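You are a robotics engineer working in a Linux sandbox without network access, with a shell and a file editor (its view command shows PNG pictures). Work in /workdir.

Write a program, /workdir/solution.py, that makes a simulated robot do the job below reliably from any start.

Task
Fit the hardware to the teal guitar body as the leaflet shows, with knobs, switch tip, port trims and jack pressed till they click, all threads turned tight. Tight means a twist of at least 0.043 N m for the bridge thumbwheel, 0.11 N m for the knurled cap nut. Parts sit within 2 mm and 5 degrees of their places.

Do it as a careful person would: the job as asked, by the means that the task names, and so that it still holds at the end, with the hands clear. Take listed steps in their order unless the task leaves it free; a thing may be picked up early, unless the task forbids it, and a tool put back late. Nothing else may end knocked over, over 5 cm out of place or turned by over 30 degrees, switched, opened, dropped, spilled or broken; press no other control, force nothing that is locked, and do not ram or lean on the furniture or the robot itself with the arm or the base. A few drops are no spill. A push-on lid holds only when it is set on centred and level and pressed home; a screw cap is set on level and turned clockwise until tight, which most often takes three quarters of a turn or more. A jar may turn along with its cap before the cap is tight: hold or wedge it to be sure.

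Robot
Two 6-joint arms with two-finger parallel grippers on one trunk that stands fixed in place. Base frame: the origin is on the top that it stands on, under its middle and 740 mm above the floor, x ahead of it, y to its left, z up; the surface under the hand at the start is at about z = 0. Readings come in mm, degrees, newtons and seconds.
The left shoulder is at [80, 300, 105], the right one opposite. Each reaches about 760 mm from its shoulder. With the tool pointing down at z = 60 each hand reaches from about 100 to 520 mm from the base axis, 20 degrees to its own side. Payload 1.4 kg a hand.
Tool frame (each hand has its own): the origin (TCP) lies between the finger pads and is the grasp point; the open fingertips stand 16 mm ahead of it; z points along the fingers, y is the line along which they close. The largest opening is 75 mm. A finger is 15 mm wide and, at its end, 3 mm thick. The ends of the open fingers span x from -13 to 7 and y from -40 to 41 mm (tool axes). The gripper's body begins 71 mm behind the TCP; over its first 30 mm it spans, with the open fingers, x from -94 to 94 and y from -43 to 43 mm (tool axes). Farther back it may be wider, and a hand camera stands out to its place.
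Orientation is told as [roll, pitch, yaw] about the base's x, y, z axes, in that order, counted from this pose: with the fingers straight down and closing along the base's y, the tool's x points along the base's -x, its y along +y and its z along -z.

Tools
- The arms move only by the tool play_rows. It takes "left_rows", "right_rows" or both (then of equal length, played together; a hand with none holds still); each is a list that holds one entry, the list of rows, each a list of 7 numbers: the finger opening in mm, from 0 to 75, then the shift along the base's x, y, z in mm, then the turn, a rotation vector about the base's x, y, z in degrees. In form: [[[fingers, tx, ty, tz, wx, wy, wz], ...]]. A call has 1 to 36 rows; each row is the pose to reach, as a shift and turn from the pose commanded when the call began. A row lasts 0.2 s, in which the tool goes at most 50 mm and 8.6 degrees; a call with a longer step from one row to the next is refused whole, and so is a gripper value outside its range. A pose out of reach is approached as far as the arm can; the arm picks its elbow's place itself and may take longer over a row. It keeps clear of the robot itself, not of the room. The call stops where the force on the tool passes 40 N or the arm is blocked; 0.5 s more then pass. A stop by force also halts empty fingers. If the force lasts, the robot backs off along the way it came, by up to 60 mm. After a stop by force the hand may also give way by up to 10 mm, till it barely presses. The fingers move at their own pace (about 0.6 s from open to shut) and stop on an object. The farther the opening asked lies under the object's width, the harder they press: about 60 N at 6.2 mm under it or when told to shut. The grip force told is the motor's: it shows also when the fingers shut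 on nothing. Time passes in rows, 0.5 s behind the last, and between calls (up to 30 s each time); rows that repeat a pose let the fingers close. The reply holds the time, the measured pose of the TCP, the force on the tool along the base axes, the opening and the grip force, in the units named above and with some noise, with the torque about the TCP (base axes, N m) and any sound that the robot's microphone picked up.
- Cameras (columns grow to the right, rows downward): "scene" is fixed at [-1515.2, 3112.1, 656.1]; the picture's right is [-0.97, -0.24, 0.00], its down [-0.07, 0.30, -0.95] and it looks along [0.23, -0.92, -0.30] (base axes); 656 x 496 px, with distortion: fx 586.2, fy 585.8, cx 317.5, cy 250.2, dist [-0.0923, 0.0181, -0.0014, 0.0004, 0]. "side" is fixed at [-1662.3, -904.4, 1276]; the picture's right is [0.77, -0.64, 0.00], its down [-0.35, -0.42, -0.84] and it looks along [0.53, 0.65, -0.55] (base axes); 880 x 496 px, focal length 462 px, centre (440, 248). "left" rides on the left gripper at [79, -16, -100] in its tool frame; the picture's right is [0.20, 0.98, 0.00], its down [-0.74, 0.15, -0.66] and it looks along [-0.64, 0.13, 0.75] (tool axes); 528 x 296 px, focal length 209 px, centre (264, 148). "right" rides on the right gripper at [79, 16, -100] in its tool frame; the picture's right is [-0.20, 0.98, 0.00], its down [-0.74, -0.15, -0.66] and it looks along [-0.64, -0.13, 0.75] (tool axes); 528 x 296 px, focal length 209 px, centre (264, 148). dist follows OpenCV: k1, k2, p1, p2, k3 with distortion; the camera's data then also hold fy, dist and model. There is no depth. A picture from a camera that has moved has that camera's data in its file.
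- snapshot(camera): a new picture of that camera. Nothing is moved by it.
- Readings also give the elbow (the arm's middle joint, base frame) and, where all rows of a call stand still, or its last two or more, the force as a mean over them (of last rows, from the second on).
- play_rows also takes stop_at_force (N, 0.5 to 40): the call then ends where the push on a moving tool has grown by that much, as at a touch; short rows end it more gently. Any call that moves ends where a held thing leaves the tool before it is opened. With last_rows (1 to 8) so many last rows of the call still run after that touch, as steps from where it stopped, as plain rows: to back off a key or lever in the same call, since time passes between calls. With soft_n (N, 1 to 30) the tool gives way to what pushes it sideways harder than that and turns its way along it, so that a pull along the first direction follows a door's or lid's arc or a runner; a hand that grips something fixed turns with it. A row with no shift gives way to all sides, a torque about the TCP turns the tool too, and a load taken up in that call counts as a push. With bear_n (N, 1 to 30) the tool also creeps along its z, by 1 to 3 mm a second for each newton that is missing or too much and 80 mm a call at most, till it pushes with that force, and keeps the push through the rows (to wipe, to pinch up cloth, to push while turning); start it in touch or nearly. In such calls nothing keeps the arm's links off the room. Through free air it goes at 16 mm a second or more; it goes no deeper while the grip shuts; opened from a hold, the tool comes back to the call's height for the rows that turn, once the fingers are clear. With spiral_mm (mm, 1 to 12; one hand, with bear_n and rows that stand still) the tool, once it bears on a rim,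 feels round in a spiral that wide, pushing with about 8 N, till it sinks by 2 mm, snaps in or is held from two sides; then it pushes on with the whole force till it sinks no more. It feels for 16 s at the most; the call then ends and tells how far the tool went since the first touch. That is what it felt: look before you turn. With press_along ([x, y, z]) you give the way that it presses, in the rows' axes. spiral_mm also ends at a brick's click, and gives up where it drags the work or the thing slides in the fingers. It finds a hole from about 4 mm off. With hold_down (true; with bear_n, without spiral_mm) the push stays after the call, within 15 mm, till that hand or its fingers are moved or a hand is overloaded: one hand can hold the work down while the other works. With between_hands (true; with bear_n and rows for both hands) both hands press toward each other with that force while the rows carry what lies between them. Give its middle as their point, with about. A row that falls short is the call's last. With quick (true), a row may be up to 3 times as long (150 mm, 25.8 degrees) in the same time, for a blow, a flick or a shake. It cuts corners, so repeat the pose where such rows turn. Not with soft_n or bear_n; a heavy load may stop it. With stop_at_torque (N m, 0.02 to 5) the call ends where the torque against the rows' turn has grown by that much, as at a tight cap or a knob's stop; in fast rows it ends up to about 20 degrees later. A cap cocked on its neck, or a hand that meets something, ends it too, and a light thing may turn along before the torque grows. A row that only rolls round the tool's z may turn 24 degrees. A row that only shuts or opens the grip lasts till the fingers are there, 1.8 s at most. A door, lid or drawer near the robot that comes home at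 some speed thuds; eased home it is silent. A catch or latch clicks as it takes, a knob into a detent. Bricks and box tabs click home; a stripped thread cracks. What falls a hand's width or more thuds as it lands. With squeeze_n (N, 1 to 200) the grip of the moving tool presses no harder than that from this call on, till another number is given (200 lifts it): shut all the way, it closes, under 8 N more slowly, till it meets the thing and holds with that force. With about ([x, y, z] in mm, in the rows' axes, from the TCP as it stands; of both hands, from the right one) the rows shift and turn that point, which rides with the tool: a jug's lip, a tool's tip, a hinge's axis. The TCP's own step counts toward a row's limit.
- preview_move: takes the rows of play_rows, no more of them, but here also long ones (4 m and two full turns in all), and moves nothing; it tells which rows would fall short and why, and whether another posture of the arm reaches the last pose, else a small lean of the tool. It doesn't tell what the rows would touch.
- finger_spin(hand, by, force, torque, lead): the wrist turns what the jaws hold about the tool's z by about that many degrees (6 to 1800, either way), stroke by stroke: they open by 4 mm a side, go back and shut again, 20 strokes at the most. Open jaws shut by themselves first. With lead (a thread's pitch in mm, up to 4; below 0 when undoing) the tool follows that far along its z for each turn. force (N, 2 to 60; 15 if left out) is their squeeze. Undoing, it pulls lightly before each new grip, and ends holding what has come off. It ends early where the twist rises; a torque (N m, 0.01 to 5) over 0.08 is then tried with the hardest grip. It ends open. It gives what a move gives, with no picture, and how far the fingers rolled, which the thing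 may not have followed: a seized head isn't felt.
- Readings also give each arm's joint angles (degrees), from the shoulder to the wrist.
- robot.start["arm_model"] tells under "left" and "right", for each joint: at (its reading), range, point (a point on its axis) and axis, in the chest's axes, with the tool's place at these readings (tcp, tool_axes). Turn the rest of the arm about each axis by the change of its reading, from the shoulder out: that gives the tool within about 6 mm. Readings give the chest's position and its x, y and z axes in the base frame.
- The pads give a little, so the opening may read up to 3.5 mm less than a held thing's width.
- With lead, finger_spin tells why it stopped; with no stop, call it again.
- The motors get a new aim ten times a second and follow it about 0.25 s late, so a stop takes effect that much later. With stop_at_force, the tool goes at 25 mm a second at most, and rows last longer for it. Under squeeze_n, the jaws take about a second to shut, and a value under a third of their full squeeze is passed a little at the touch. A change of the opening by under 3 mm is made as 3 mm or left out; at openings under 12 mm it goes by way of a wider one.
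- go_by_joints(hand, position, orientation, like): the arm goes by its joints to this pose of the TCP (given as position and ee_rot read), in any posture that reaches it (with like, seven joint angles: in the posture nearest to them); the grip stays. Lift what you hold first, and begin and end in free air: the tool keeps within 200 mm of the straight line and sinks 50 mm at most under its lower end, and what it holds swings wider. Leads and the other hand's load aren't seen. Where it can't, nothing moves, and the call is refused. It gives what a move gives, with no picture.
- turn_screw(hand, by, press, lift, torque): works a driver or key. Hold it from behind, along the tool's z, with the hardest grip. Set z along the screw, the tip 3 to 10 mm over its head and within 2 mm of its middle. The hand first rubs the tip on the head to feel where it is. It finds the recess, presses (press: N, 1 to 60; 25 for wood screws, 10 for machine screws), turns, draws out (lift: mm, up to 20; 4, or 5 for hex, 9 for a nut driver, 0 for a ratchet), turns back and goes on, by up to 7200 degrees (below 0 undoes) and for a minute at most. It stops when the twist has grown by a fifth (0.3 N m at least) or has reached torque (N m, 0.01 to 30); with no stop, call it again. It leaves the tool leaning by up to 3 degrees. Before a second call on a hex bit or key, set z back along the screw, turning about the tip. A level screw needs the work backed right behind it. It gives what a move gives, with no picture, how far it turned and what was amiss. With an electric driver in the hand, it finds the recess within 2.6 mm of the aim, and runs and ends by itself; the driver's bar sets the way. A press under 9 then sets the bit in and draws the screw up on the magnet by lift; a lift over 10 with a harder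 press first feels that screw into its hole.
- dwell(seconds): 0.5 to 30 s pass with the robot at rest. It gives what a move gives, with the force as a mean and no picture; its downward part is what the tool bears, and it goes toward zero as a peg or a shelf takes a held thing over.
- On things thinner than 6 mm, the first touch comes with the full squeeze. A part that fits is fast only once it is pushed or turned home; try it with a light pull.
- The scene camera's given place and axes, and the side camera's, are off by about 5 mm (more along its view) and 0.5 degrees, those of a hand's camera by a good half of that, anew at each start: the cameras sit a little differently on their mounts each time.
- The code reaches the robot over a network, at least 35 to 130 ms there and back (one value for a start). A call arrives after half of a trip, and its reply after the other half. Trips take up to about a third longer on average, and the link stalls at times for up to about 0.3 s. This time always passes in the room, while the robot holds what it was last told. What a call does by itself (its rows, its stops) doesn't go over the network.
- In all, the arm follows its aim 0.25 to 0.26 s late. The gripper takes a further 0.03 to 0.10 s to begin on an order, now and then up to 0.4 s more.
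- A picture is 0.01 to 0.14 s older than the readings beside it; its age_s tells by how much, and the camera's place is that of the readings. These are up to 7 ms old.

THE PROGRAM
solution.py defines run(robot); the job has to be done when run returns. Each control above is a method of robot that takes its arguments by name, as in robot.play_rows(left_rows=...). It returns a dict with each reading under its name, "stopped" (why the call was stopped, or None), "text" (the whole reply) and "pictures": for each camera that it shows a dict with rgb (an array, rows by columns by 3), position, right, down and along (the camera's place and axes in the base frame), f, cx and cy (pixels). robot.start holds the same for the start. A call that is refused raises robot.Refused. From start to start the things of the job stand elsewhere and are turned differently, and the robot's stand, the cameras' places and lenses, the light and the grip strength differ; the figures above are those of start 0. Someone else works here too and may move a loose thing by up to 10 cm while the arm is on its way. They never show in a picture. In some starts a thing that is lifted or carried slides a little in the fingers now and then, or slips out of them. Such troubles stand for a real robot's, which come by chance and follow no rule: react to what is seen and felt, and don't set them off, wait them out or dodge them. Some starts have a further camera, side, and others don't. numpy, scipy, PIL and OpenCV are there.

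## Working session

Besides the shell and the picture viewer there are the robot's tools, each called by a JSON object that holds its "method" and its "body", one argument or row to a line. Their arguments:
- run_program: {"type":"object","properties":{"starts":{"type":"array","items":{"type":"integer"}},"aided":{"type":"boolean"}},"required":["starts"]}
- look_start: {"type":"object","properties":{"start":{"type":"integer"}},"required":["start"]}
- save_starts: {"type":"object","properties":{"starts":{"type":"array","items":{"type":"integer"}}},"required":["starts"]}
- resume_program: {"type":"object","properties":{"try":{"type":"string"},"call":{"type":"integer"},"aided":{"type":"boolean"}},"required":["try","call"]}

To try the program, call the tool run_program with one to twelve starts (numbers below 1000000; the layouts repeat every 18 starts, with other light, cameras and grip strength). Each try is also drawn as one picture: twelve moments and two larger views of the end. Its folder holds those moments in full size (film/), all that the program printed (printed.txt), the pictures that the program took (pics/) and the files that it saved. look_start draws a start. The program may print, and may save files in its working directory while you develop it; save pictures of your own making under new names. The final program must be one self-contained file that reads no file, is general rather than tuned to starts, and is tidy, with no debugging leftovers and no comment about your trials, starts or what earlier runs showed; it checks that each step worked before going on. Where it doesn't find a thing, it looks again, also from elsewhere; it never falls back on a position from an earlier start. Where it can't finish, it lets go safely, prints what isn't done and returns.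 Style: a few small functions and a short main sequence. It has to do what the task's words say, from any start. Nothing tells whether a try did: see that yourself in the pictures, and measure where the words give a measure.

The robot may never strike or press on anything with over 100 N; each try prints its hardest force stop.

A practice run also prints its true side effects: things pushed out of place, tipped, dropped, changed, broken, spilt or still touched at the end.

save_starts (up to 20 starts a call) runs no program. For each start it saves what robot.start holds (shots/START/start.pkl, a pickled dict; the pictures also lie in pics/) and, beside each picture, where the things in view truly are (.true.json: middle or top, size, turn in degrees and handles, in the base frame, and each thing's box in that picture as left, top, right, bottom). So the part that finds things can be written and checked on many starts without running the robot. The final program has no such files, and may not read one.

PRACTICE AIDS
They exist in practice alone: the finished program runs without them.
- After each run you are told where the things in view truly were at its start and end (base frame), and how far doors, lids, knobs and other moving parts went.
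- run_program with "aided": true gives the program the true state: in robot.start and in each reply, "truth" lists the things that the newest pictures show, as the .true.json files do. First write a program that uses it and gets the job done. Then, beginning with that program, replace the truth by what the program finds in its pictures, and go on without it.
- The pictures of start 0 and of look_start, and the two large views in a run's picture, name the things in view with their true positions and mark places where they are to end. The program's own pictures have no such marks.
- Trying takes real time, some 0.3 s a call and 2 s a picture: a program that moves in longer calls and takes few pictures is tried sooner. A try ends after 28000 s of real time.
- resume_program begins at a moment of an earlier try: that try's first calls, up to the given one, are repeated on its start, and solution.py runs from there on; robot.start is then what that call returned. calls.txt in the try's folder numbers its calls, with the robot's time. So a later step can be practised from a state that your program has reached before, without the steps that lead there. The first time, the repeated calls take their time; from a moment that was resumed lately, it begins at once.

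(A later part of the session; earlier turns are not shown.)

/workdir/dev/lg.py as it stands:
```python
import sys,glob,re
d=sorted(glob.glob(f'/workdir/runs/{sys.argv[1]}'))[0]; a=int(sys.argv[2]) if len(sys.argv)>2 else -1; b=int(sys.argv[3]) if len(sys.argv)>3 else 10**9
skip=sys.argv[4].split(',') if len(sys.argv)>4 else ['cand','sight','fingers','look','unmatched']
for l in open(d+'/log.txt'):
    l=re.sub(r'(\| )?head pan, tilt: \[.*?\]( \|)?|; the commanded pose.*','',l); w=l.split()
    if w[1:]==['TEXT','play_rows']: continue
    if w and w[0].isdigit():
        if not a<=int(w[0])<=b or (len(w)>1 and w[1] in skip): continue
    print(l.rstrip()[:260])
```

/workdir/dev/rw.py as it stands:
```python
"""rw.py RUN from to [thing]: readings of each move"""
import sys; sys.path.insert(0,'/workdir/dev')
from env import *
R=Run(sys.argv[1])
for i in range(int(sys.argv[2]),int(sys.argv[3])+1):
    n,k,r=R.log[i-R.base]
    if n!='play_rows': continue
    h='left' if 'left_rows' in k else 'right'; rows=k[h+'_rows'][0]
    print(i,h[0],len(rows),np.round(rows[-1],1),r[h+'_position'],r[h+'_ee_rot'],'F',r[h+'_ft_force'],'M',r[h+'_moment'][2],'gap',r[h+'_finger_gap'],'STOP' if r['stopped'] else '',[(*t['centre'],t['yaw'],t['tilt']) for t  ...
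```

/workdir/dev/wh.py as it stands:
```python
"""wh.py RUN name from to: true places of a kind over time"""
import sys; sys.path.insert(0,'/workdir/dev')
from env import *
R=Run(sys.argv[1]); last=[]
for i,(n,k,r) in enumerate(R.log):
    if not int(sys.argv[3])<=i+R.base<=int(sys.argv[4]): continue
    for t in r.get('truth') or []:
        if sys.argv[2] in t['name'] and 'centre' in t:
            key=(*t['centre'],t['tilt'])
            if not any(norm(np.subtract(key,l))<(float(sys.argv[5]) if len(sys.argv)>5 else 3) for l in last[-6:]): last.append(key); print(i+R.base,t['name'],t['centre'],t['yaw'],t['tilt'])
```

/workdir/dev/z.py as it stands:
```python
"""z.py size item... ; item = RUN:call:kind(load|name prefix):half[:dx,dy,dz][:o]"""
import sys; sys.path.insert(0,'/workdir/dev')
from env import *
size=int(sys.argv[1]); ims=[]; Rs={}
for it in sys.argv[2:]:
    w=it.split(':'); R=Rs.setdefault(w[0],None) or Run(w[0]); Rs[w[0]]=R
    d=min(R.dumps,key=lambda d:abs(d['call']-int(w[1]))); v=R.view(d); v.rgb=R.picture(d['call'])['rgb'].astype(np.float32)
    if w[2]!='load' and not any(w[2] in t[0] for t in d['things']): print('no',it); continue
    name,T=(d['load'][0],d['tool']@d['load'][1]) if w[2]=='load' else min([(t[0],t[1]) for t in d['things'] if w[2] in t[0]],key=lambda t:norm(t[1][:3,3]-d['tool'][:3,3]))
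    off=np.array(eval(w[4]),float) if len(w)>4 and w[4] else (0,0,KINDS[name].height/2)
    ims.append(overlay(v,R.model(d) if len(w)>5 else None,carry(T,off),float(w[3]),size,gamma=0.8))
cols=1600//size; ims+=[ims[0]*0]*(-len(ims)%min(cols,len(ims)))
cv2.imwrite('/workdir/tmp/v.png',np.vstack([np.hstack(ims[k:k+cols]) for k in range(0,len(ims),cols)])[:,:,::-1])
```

```bash
cd /workdir; python3 dev/z.py 400 018_start31:889:bridge:60 018_start31:889:bridge:60::o 018_start31:891:bridge:60::o 018_start31:893:bridge:60::o 018_start30:793:bridge:60 018_start30:795:bridge:60::o 018_start29:715:bridge:60::o 018_start32:872:bridge:60::o 018_start34:1142:panel:110::o 018_start34:451:board:140::o 018_start28:1214:large:40::o 018_start28:1218:large:40::o; grep -n "sight bridge\|new bridge" runs/018_start31/log.txt | head -20 | cut -c1-120; grep "control panel" runs/018_start34/log.txt | grep -v cand | head -20 | cut -c1-120
```

```text
114:55 new bridge [145.0 87.4] 160.0 0.54
115:55 sight bridge 0.72 82 0.99 [-1.35 3.50 -4.93 -0.04 -0.10 0.11]
121:57 sight bridge 0.77 98 1.27 [2.02 -0.93 0.70 -0.63 1.38 0.19]
144:67 sight bridge 0.65 58 2.85 [-6.04 -10.0 -12.5 0.19 -0.22 0.59]
151:70 sight bridge 0.93 73 2.70 [1.99 2.74 13.5 0.18 0.07 -0.14]
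160:74 sight bridge 0.94 64 1.33 [4.27 -0.56 6.55 0.14 0.29 -0.12]
165:78 sight bridge 0.93 115 2.00 [-0.77 -0.63 2.80 0.20 0.43 -0.09]
272:143 sight bridge 0.75 45 7.98 [2.45 -6.96 -3.39 -0.11 0.04 0.29]
541:321 sight bridge 0.55 150 2.70 [-0.68 4.31 0.31 -0.18 -0.16 -0.16]
551:332 sight bridge 0.96 166 9.57 [-2.25 7.94 0.03 -0.02 -0.04 -0.19]
781:579 sight bridge 0.74 36 7.23 [4.60 -6.47 -2.64 -0.07 0.01 0.01]
1008:889 sight bridge 0.68 137 6.93 [-10.5 2.03 0.67 -0.03 0.00 0.19]
1019:891 sight bridge 0.96 150 9.12 [2.76 7.97 0.29 -0.36 0.07 -0.00]
1030:893 sight bridge 0.96 158 0.61 [-0.47 -0.35 0.14 -0.32 0.07 -0.01]
1098:938 sight bridge 0.77 852 4.98 [0.05 -1.83 0.48 -0.47 0.16 -0.01]
7 new control panel [337.0 -13.5] 92.5 0.75
7 sight control panel 0.92 364 0.59 [-0.16 -0.01 0.02 0.01 0.16 0.08]
19 sight control panel 0.88 141 2.44 [1.39 1.27 -0.79 -0.89 -0.02 0.14]
26 sight control panel 0.87 258 1.35 [-1.01 0.69 -0.45 -0.00 0.16 -0.19]
28 sight control panel 0.88 262 1.53 [0.82 1.05 -0.03 0.21 0.05 0.08]
32 sight control panel 0.89 24 0.32 [0.33 -0.91 -0.94 0.04 -0.01 0.03]
37 sight control panel 0.84 360 2.75 [-0.21 0.88 -1.41 0.33 0.22 0.17]
41 sight control panel 0.64 285 2.51 [4.72 -1.65 3.25 2.59 1.97 2.61]
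43 sight control panel 0.60 338 3.10 [-4.36 0.33 0.54 0.92 0.83 1.14]
45 unmatched control panel 0.26 113
343 unmatched control panel 0.33 191
493 sight control panel 0.58 364 3.87 [2.92 2.90 -1.13 0.19 -0.18 0.10]
508 sight control panel 0.78 28 3.37 [2.55 -3.59 0.09 0.06 0.05 -0.83]
536 sight control panel 0.82 73 1.36 [1.28 -2.31 1.39 0.34 -0.02 -0.65]
636 unmatched control panel 0.32 124
676 unmatched control panel 0.35 137
980 unmatched control panel 0.44 83
992 unmatched control panel 0.41 84
1001 unmatched control panel 0.41 82
1022 sight control panel 0.47 261 3.24 [-2.41 -3.41 3.37 0.25 0.03 -0.09]
```

View /workdir/tmp/v.png

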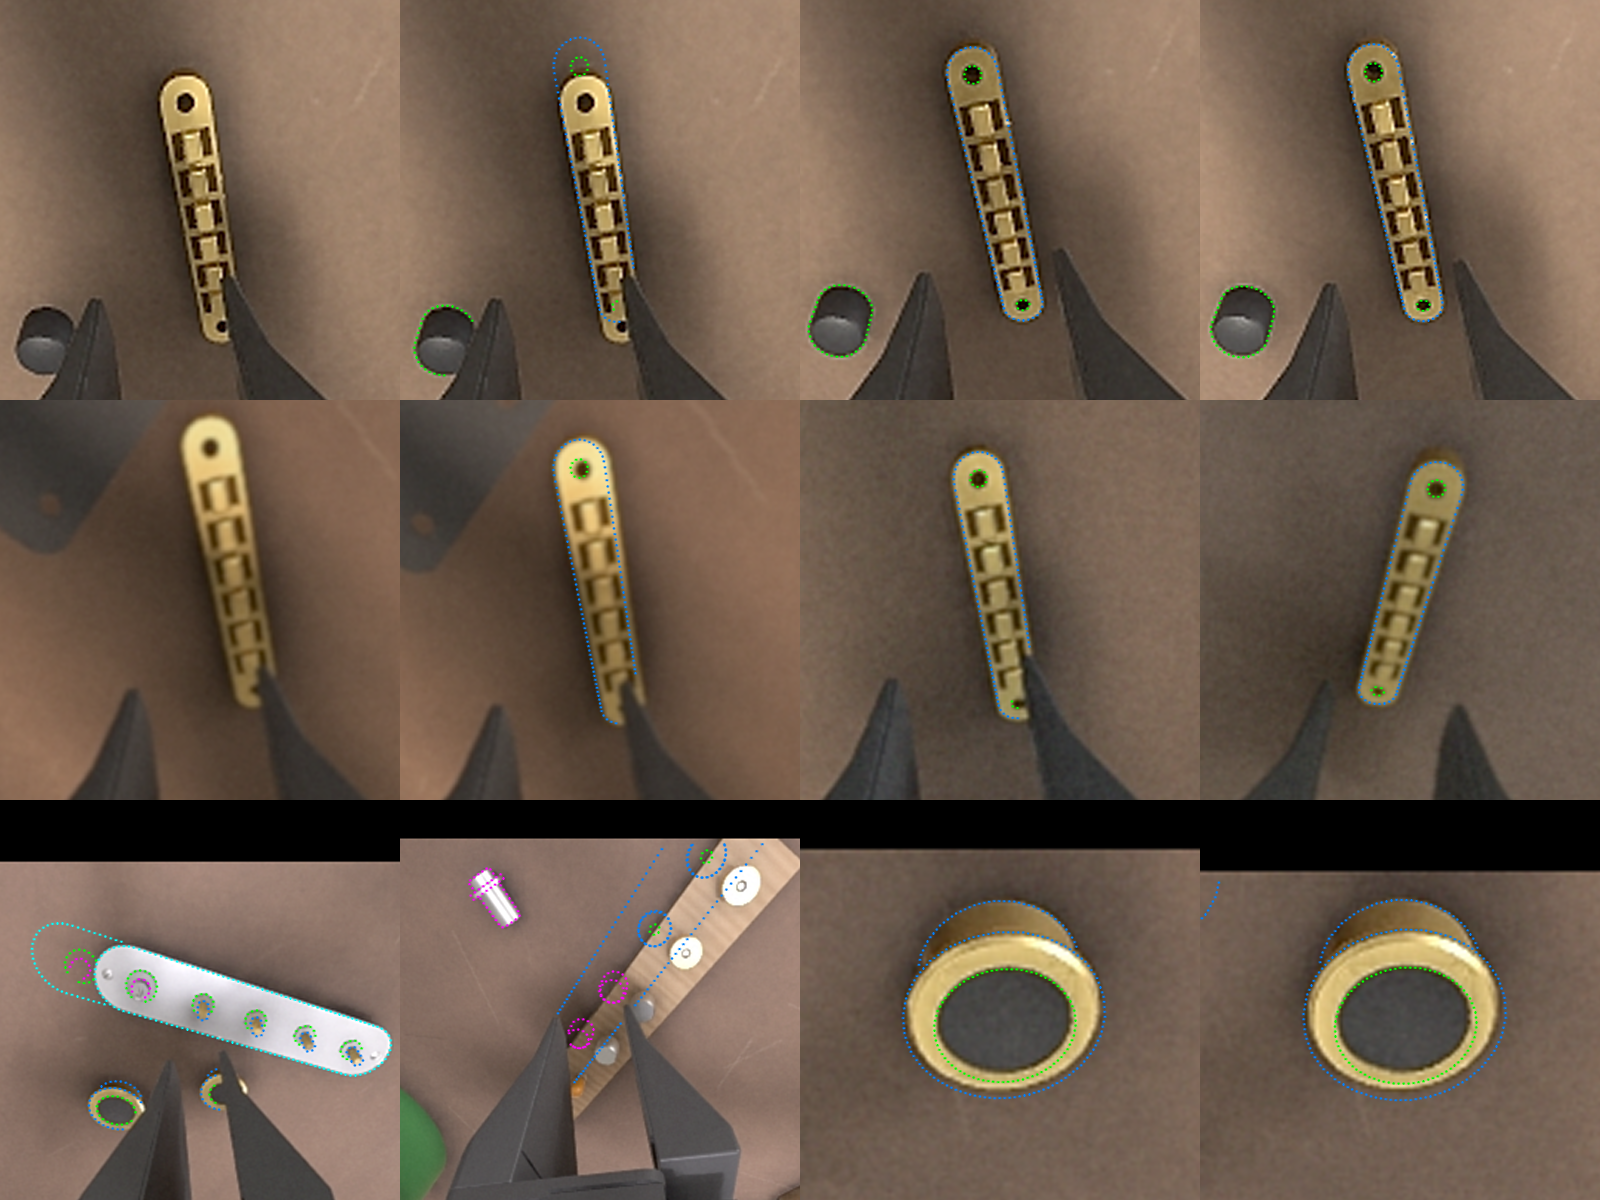

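```bash
cd /workdir; python3 dev/lg.py 018_start28 1212 1250 cand,fingers,push | cut -c1-140 | head -50;  n=$(grep -m1 "did not close well" runs/018_start29/log.txt | cut -d' ' -f1); python3 dev/lg.py 018_start29 $((n-12)) $((n+6)) | cut -c1-150;  python3 dev/rw.py 018_start29 $((n-8)) $((n+1)) "ring" | cut -c1-250
```

```text
1212 focus 0.84 1364 [-0.26 0.04 0.14 -0.04 0.02 -0.08]
1212 INSPECT jack 0.95 98 0.05 [-0.09 0.09 -0.03 -0.05 -0.42 0.01]
1212 locate jack 0.95 98 [-0.26 0.09 -0.00 0.00 -0.00 0.01]
1212 CHECKPOINT jack real 2793 cpu 136
1212 PLAN large port trim right 101.8 True 28.0 28.0 [386.2 145.4] 52
1214 sight large port trim 0.86 203 15.3 [-3.66 -4.90 -6.71 -0.50 0.59 0.20]
1214 sight small port trim 0.97 21 12.2 [-6.40 -5.91 -1.03 0.02 0.00 -0.03]
1214 sight small port trim 0.81 113 15.2 [-3.44 -4.57 -8.09 -0.19 0.11 0.18]
1214 look right [52.0 55.7 33.8 66.2 2.48 9.04] [0.57 0.13] 3
1214 PRINT large port trim: the large port trim was moved
1214 PLAN large port trim right 88.8 True 28.0 28.0 [380.2 137.2] 52
1216 sight large port trim 0.92 183 7.94 [6.82 8.52 1.29 -0.08 0.00 0.17]
1216 sight small port trim 0.93 164 11.8 [7.81 6.72 0.74 0.45 -0.10 -0.05]
1216 sight small port trim 0.83 105 9.56 [14.9 9.95 0.38 0.05 -0.05 0.07]
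1216 look right [51.9 51.7 43.2 61.5 2.56 9.02] [0.56 0.13] 3
1216 PRINT large port trim: the large port trim was moved
1216 PLAN large port trim right 104.2 True 28.0 28.0 [387.5 146.4] 52
1218 sight large port trim 0.91 206 16.5 [-4.13 -6.17 -8.86 -0.75 0.85 0.18]
1218 unmatched small port trim 0.03 63
1218 sight small port trim 0.78 116 16.7 [-5.95 -6.96 -10.0 -0.29 0.17 -0.06]
1218 look right [51.9 58.0 29.8 68.1 2.77 9.23] [0.57 0.13] 2
1218 PRINT large port trim: the large port trim was moved
1218 PLAN large port trim right 87.8 True 28.0 28.0 [379.9 135.9] 52
1220 unmatched large port trim 0.11 197
1220 unmatched small port trim 0.07 188
1220 unmatched small port trim 0.13 108
1220 gone small port trim [468.1 123.8] 0.12
1220 new large port trim [515.6 158.2] 0.19 0.52
1220 sight large port trim 0.59 112 0.83 [2.81 0.98 -1.36 -0.25 0.24 0.04]
1220 look right [51.9 50.5 44.9 60.2 2.72 8.86] [0.56 0.13] 1
1220 PRINT large port trim: the large port trim is gone
1220 PLAN large port trim left 78.6 False 0.00 0.00 [516.0 158.1] 52
1225 sight small port trim 0.88 94 9.50 [15.4 10.7 0.03 0.09 0.07 0.21]
1225 unmatched large port trim 0.02 146
1225 gone large port trim [516.0 158.1] 0.13
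1225 new large port trim [386.6 145.1] 0.92 0.73
1225 sight large port trim 0.92 144 1.04 [1.36 0.81 1.41 0.34 -0.25 -0.13]
1225 look left [-23.3 46.4 50.6 81.2 -0.45 -94.6] [1.10 0.15] 2
1225 PRINT large port trim: the large port trim is gone
1225 PLAN large port trim right 101.3 True 28.0 28.0 [386.7 145.2] 52
1230 sight small port trim 0.85 171 5.93 [2.15 2.08 2.88 0.41 -0.28 -0.66]
1230 sight small port trim 0.81 97 7.14 [5.44 3.59 2.01 0.01 -0.18 0.31]
1230 sight large port trim 0.93 192 6.77 [3.39 2.98 3.10 0.24 0.05 0.49]
1230 look right [52.8 57.7 30.7 68.0 -3.73 -3.26] [0.65 0.13] 3
1232 focus 0.78 212 [-3.89 -3.51 -0.05 0.02 -0.02 -0.01]
1236 at grasp [0.63 0.52 0.35 0.01 0.00 -0.20]
1237 gripped 37.5 39 [-0.90 0.20 0.10]
1240 sight jack 0.64 623 3.02 [-0.11 -0.13 0.29 -0.29 0.17 0.16]
1240 sight small port trim 0.60 50 1.85 [-2.82 2.67 -0.67 -0.03 -0.03 -0.08]
1240 look right [0.12 28.4 76.0 72.1 26.2 76.1] [0.39 0.13] 2
214 load True 0.78 317 [0.00 0.00 0.00 0.00 0.00 0.00]
214 focus 0.68 686 [-0.22 0.54 -1.03 0.09 0.15 0.18]
214 locate black pickup 1.00 117 [-0.00 -0.05 -0.00 0.00 -0.00 -0.04]
214 TRY pickup ring 0 [0.00 0.00] [-0.00 -0.48 0.10 -0.22 0.00 0.14] 13.1 [1.50 -0.90 11.9]
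218 focus 0.80 968 [-0.00 0.55 1.26 -0.17 0.07 -0.17]
218 INSPECT pickup ring 0.90 361 0.42 [-0.02 -0.08 0.14 0.50 0.10 0.15]
218 locate pickup ring 0.89 361 [0.09 -0.15 0.00 0.00 0.00 0.10]
218 CHECKPOINT pickup ring real 390 cpu 37
218 PLAN pickup ring right 575.6 False 47.0 47.0 [418.9 -814.3] 75
222 focus 0.86 212 [1.92 0.80 0.21 -0.06 0.01 0.24]
225 at grasp [0.07 -0.03 1.53 -0.17 -0.08 -0.03]
226 gripped 0.00 46 [1.20 -0.80 0.40]
226 PRINT pickup ring: the fingers did not close well on the pickup ring
229 new pickup ring [423.7 -843.0] 131.1 0.87
229 PLAN pickup ring right 1000000.4 True 0.00 0.00 [423.8 -843.2] 59
229 PRINT FAILED the pickup ring is out of reach
229 CHECKPOINT pickup ring real 435 cpu 54
229 PLAN tailpiece right 9.15 True 7.00 7.00 [352.4 49.0] 31
219 r 20 [  75.    93.3 -493.1  -21.3  -34.7  -35.9  -88.5] [443.1, -783.2, 66.9] [2.7, -49.4, -94.6] F [-2.3, 1.9, 0.2] M 0.01 gap 74.8  [(415.0, -817.0, 4.0, -41.0, 0), (351.0, -288.0, 42.0, 90.0, 0)]
221 r 5 [ 75.   -3.    4.4 -38.1   3.2   3.8  -0.1] [441.6, -779.2, 29.9] [-3.2, -46.6, -90.5] F [-0.5, -0.1, 0.9] M 0.04 gap 74.8  [(415.0, -817.0, 4.0, -41.0, 0), (351.0, -288.0, 42.0, 90.0, 0)]
223 r 2 [75.   1.   1.8 -0.8  0.2 -0.1  0.5] [442.3, -776.5, 26.0] [-3.3, -46.5, -89.9] F [0.1, 0.0, -1.1] M -0.03 gap 74.8  [(415.0, -817.0, 4.0, -41.0, 0), (351.0, -288.0, 42.0, 90.0, 0)]
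224 r 2 [75.  -0.2 -1.3  2.9  0.1 -0.1 -0.1] [442.4, -778.3, 30.0] [-3.1, -46.2, -90.2] F [1.8, -1.5, 0.6] M 0.01 gap 74.8  [(415.0, -817.0, 4.0, -41.0, 0), (351.0, -288.0, 42.0, 90.0, 0)]
225 r 4 [ 75.   -1.1  -0.2 -12.8  -0.2  -0.   -0. ] [441.2, -778.5, 15.7] [-3.2, -46.2, -90.1] F [-0.9, 1.5, -1.0] M 0.01 gap 74.8  [(415.0, -817.0, 4.0, -41.0, 0), (351.0, -288.0, 42.0, 90.0, 0)]
226 r 1 [0. 0. 0. 0. 0. 0. 0.] [442.4, -779.0, 16.1] [-2.7, -46.5, -90.5] F [1.2, -0.8, 0.4] M 0.01 gap 0.0  [(420.0, -845.0, 4.0, -49.0, 0), (351.0, -288.0, 42.0, 90.0, 0)]
227 r 4 [ 0.   2.4 -3.3 33.7 -2.3 -2.3 -0. ] [443.3, -783.5, 49.2] [0.4, -48.5, -92.9] F [0.6, -1.5, -0.7] M 0.02 gap 0.0  [(420.0, -845.0, 4.0, -49.0, 0), (351.0, -288.0, 42.0, 90.0, 0)]
```

```bash
cd /workdir; python3 dev/wh.py 018_start31 tailpiece 0 480 6 | head -30; python3 dev/lg.py 018_start31 250 470 cand,sight,fingers,look,unmatched,line,focus,TEXT,locate,push,load | cut -c1-140 | head -40; python3 dev/slips.py 018 | tail -40 | cut -c1-200
```

```text
0 silver tailpiece [352.0, 230.0, 6.0] -140.0 0
309 silver tailpiece [353.0, 230.0, 48.0] -141.0 1
310 silver tailpiece [365.0, 236.0, 6.0] 29.0 180
319 silver tailpiece [365.0, 237.0, 50.0] 29.0 180
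320 silver tailpiece [210.0, -2.0, 46.0] -60.0 180
322 silver tailpiece [208.0, 0.0, 7.0] -61.0 179
338 silver tailpiece [352.0, -189.0, 96.0] -90.0 180
341 silver tailpiece [351.0, -190.0, 66.0] -90.0 180
349 silver tailpiece [353.0, -193.0, 60.0] -90.0 179
362 silver tailpiece [352.0, -188.0, 56.0] -90.0 179
369 silver tailpiece [352.0, -188.0, 49.0] -90.0 179
251 PLAN pickup ring right 0.00 True 0.00 0.00 [168.5 -579.6] 59
256 at grasp [-0.15 0.50 -0.02 0.24 -0.03 -0.00]
257 gripped 44.8 46 [1.00 -0.30 -0.60]
273 PROBE pickup ring -0.07 [0.54 -0.10 -0.83] [-1.02 -4.40 11.9 -0.25 -0.02 0.01] [1.70 -1.00 9.80]
285 TRY pickup ring 0 [0.00 0.00] [-0.13 0.47 -1.19 0.09 -0.27 0.01] 12.0 [4.30 -0.30 8.50]
289 INSPECT pickup ring 0.77 397 -0.28 [-0.44 0.38 -0.32 0.09 0.01 0.13]
289 CHECKPOINT pickup ring real 534 cpu 50
289 PLAN tailpiece left 61.6 False 0.00 0.00 [346.1 231.1] 31
298 at grasp [0.52 0.17 -0.45 -0.02 -0.08 -0.12]
299 gripped 17.2 18 [0.10 0.00 -0.10]
300 PRINT tailpiece: the left arm was stopped: stopped in row 4 (left hand): the held thing left the tool
302 new tailpiece [346.3 233.0] 40.1 0.80
302 PLAN tailpiece left 61.6 False 0.00 0.00 [346.1 233.1] 31
307 at grasp [-0.12 0.44 -0.22 0.08 -0.18 0.16]
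308 gripped 17.2 18 [-0.20 0.10 1.70]
310 PRINT tailpiece: the left arm was stopped: stopped in row 1 (left hand): the held thing left the tool
312 new tailpiece [360.1 238.3] 29.6 0.76
312 PLAN tailpiece left 61.6 False 0.00 0.00 [359.8 238.3] 31
317 at grasp [-0.10 0.23 -0.47 0.07 0.19 0.02]
318 gripped 17.2 18 [-0.30 -0.70 0.90]
321 SLIP 0.42 0.91 [1.58 -0.21 -5.34 -0.00 0.34 0.00]
325 put down [204.3 1.60 4.63] 0.41 [0.40 -0.70 7.20]
327 PLAN tailpiece right 1.55 True 0.00 0.00 [204.3 1.60] 31
335 at grasp [-0.41 -0.39 0.31 0.02 -0.33 0.26]
336 gripped 17.2 18 [1.40 1.60 3.50]
340 SLIP 0.79 0.95 [0.49 0.21 -3.29 0.00 -0.21 0.02]
352 PROBE tailpiece -0.33 [0.54 -0.10 -0.83] [0.49 -5.03 16.4 -0.25 -0.27 0.10] [2.60 0.80 8.40]
367 TRY tailpiece 0 [0.00 0.00] [0.20 0.01 9.24 -0.20 0.11 0.09] 16.7 [0.40 -0.40 4.20]
373 WIGGLE 3 9.25 2.66 [-0.53 0.51 2.66 -0.21 0.07 0.21]
377 WIGGLE 5 2.66 2.86 [-1.23 0.62 2.86 -0.48 0.17 0.44]
396 TRY tailpiece 1 [0.00 0.00] [-0.72 1.07 2.72 0.25 -0.01 -0.13] 16.7 [2.20 0.90 5.50]
400 WIGGLE 3 2.68 2.77 [-1.26 0.83 2.77 0.02 -0.10 -0.11]
404 WIGGLE 5 2.75 2.71 [-1.27 0.79 2.71 0.01 -0.36 -0.12]
416 SLIP 0.37 0.62 [0.28 0.02 2.46 0.00 -0.02 0.01]
416 SLIP 0.62 0.79 [-0.17 0.01 -0.15 0.05 -4.69 0.01]
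416 TRY tailpiece 2 [-0.49 0.10] [-0.98 0.38 6.14 0.34 -4.80 -0.12] 16.7 [1.50 1.10 7.30]
422 WIGGLE 3 6.31 2.22 [0.39 0.99 2.22 0.27 -4.55 0.58]
426 INSPECT tailpiece 0.89 219 1.68 [-0.17 -0.02 1.10 -0.52 -0.61 -0.24]
426 CHECKPOINT tailpiece real 834 cpu 90
426 PLAN cap nut right 89.1 True 20.0 20.0 [392.0 -743.4] 29
018_start18 263 tailpiece stopped in row 5 ( calls after grasp 1 time 1.8 grasp at [408. 134.  19.] tool [409. 133.  63.] gap 0.0 None
      [([408.0, 128.0, 6.0], 0), ([409.0, 128.0, 6.0], 0), ([407.0, 128.0, 48.0], 0)]
018_start28 135 silver pickup stopped in row 5 ( calls after grasp 2 time 3.6 grasp at [ 320. -541.   32.] tool [ 338. -495.  111.] gap 0.0 None
      [([308.0, -521.0, 12.0], 0), ([306.0, -521.0, 54.0], 0), ([336.0, -428.0, 120.0], 10)]
018_start28 231 pickup ring stopped in row 5 ( calls after grasp 4 time 7.1 grasp at [ 578. -587.   12.] tool [ 193. -513.   17.] gap 0.0 None
      [([197.0, -545.0, 4.0], 0), ([198.0, -544.0, 4.0], 0), ([199.0, -545.0, 49.0], 0)]
018_start28 1116 jack stopped in row 8 ( calls after grasp 2 time 3.6 grasp at [ 266. -644.   24.] tool [ 379. -526.  131.] gap 0.0 thud
      [([377.0, -559.0, 14.0], 110), ([368.0, -566.0, 10.0], 80), ([368.0, -566.0, 10.0], 81)]
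018_start31 300 tailpiece stopped in row 4 ( calls after grasp 1 time 1.3 grasp at [353. 223.  20.] tool [352. 223.  62.] gap 0.0 None
      [([353.0, 230.0, 6.0], 0), ([353.0, 229.0, 6.0], 0), ([353.0, 230.0, 48.0], 1)]
018_start31 310 tailpiece stopped in row 1 ( calls after grasp 2 time 2.7 grasp at [354. 223.  19.] tool [355. 222.  64.] gap 0.0 None
      [([365.0, 236.0, 6.0], 180), ([366.0, 236.0, 6.0], 180), ([365.0, 237.0, 50.0], 180)]
018_start31 1203 jack stopped in row 5 ( calls after grasp 1 time 1.6 grasp at [ 369. -547.   21.] tool [ 368. -548.   65.] gap 0.0 None
      [([310.0, -568.0, 12.0], 99), ([296.0, -565.0, 10.0], 80), ([296.0, -565.0, 10.0], 81)]
```

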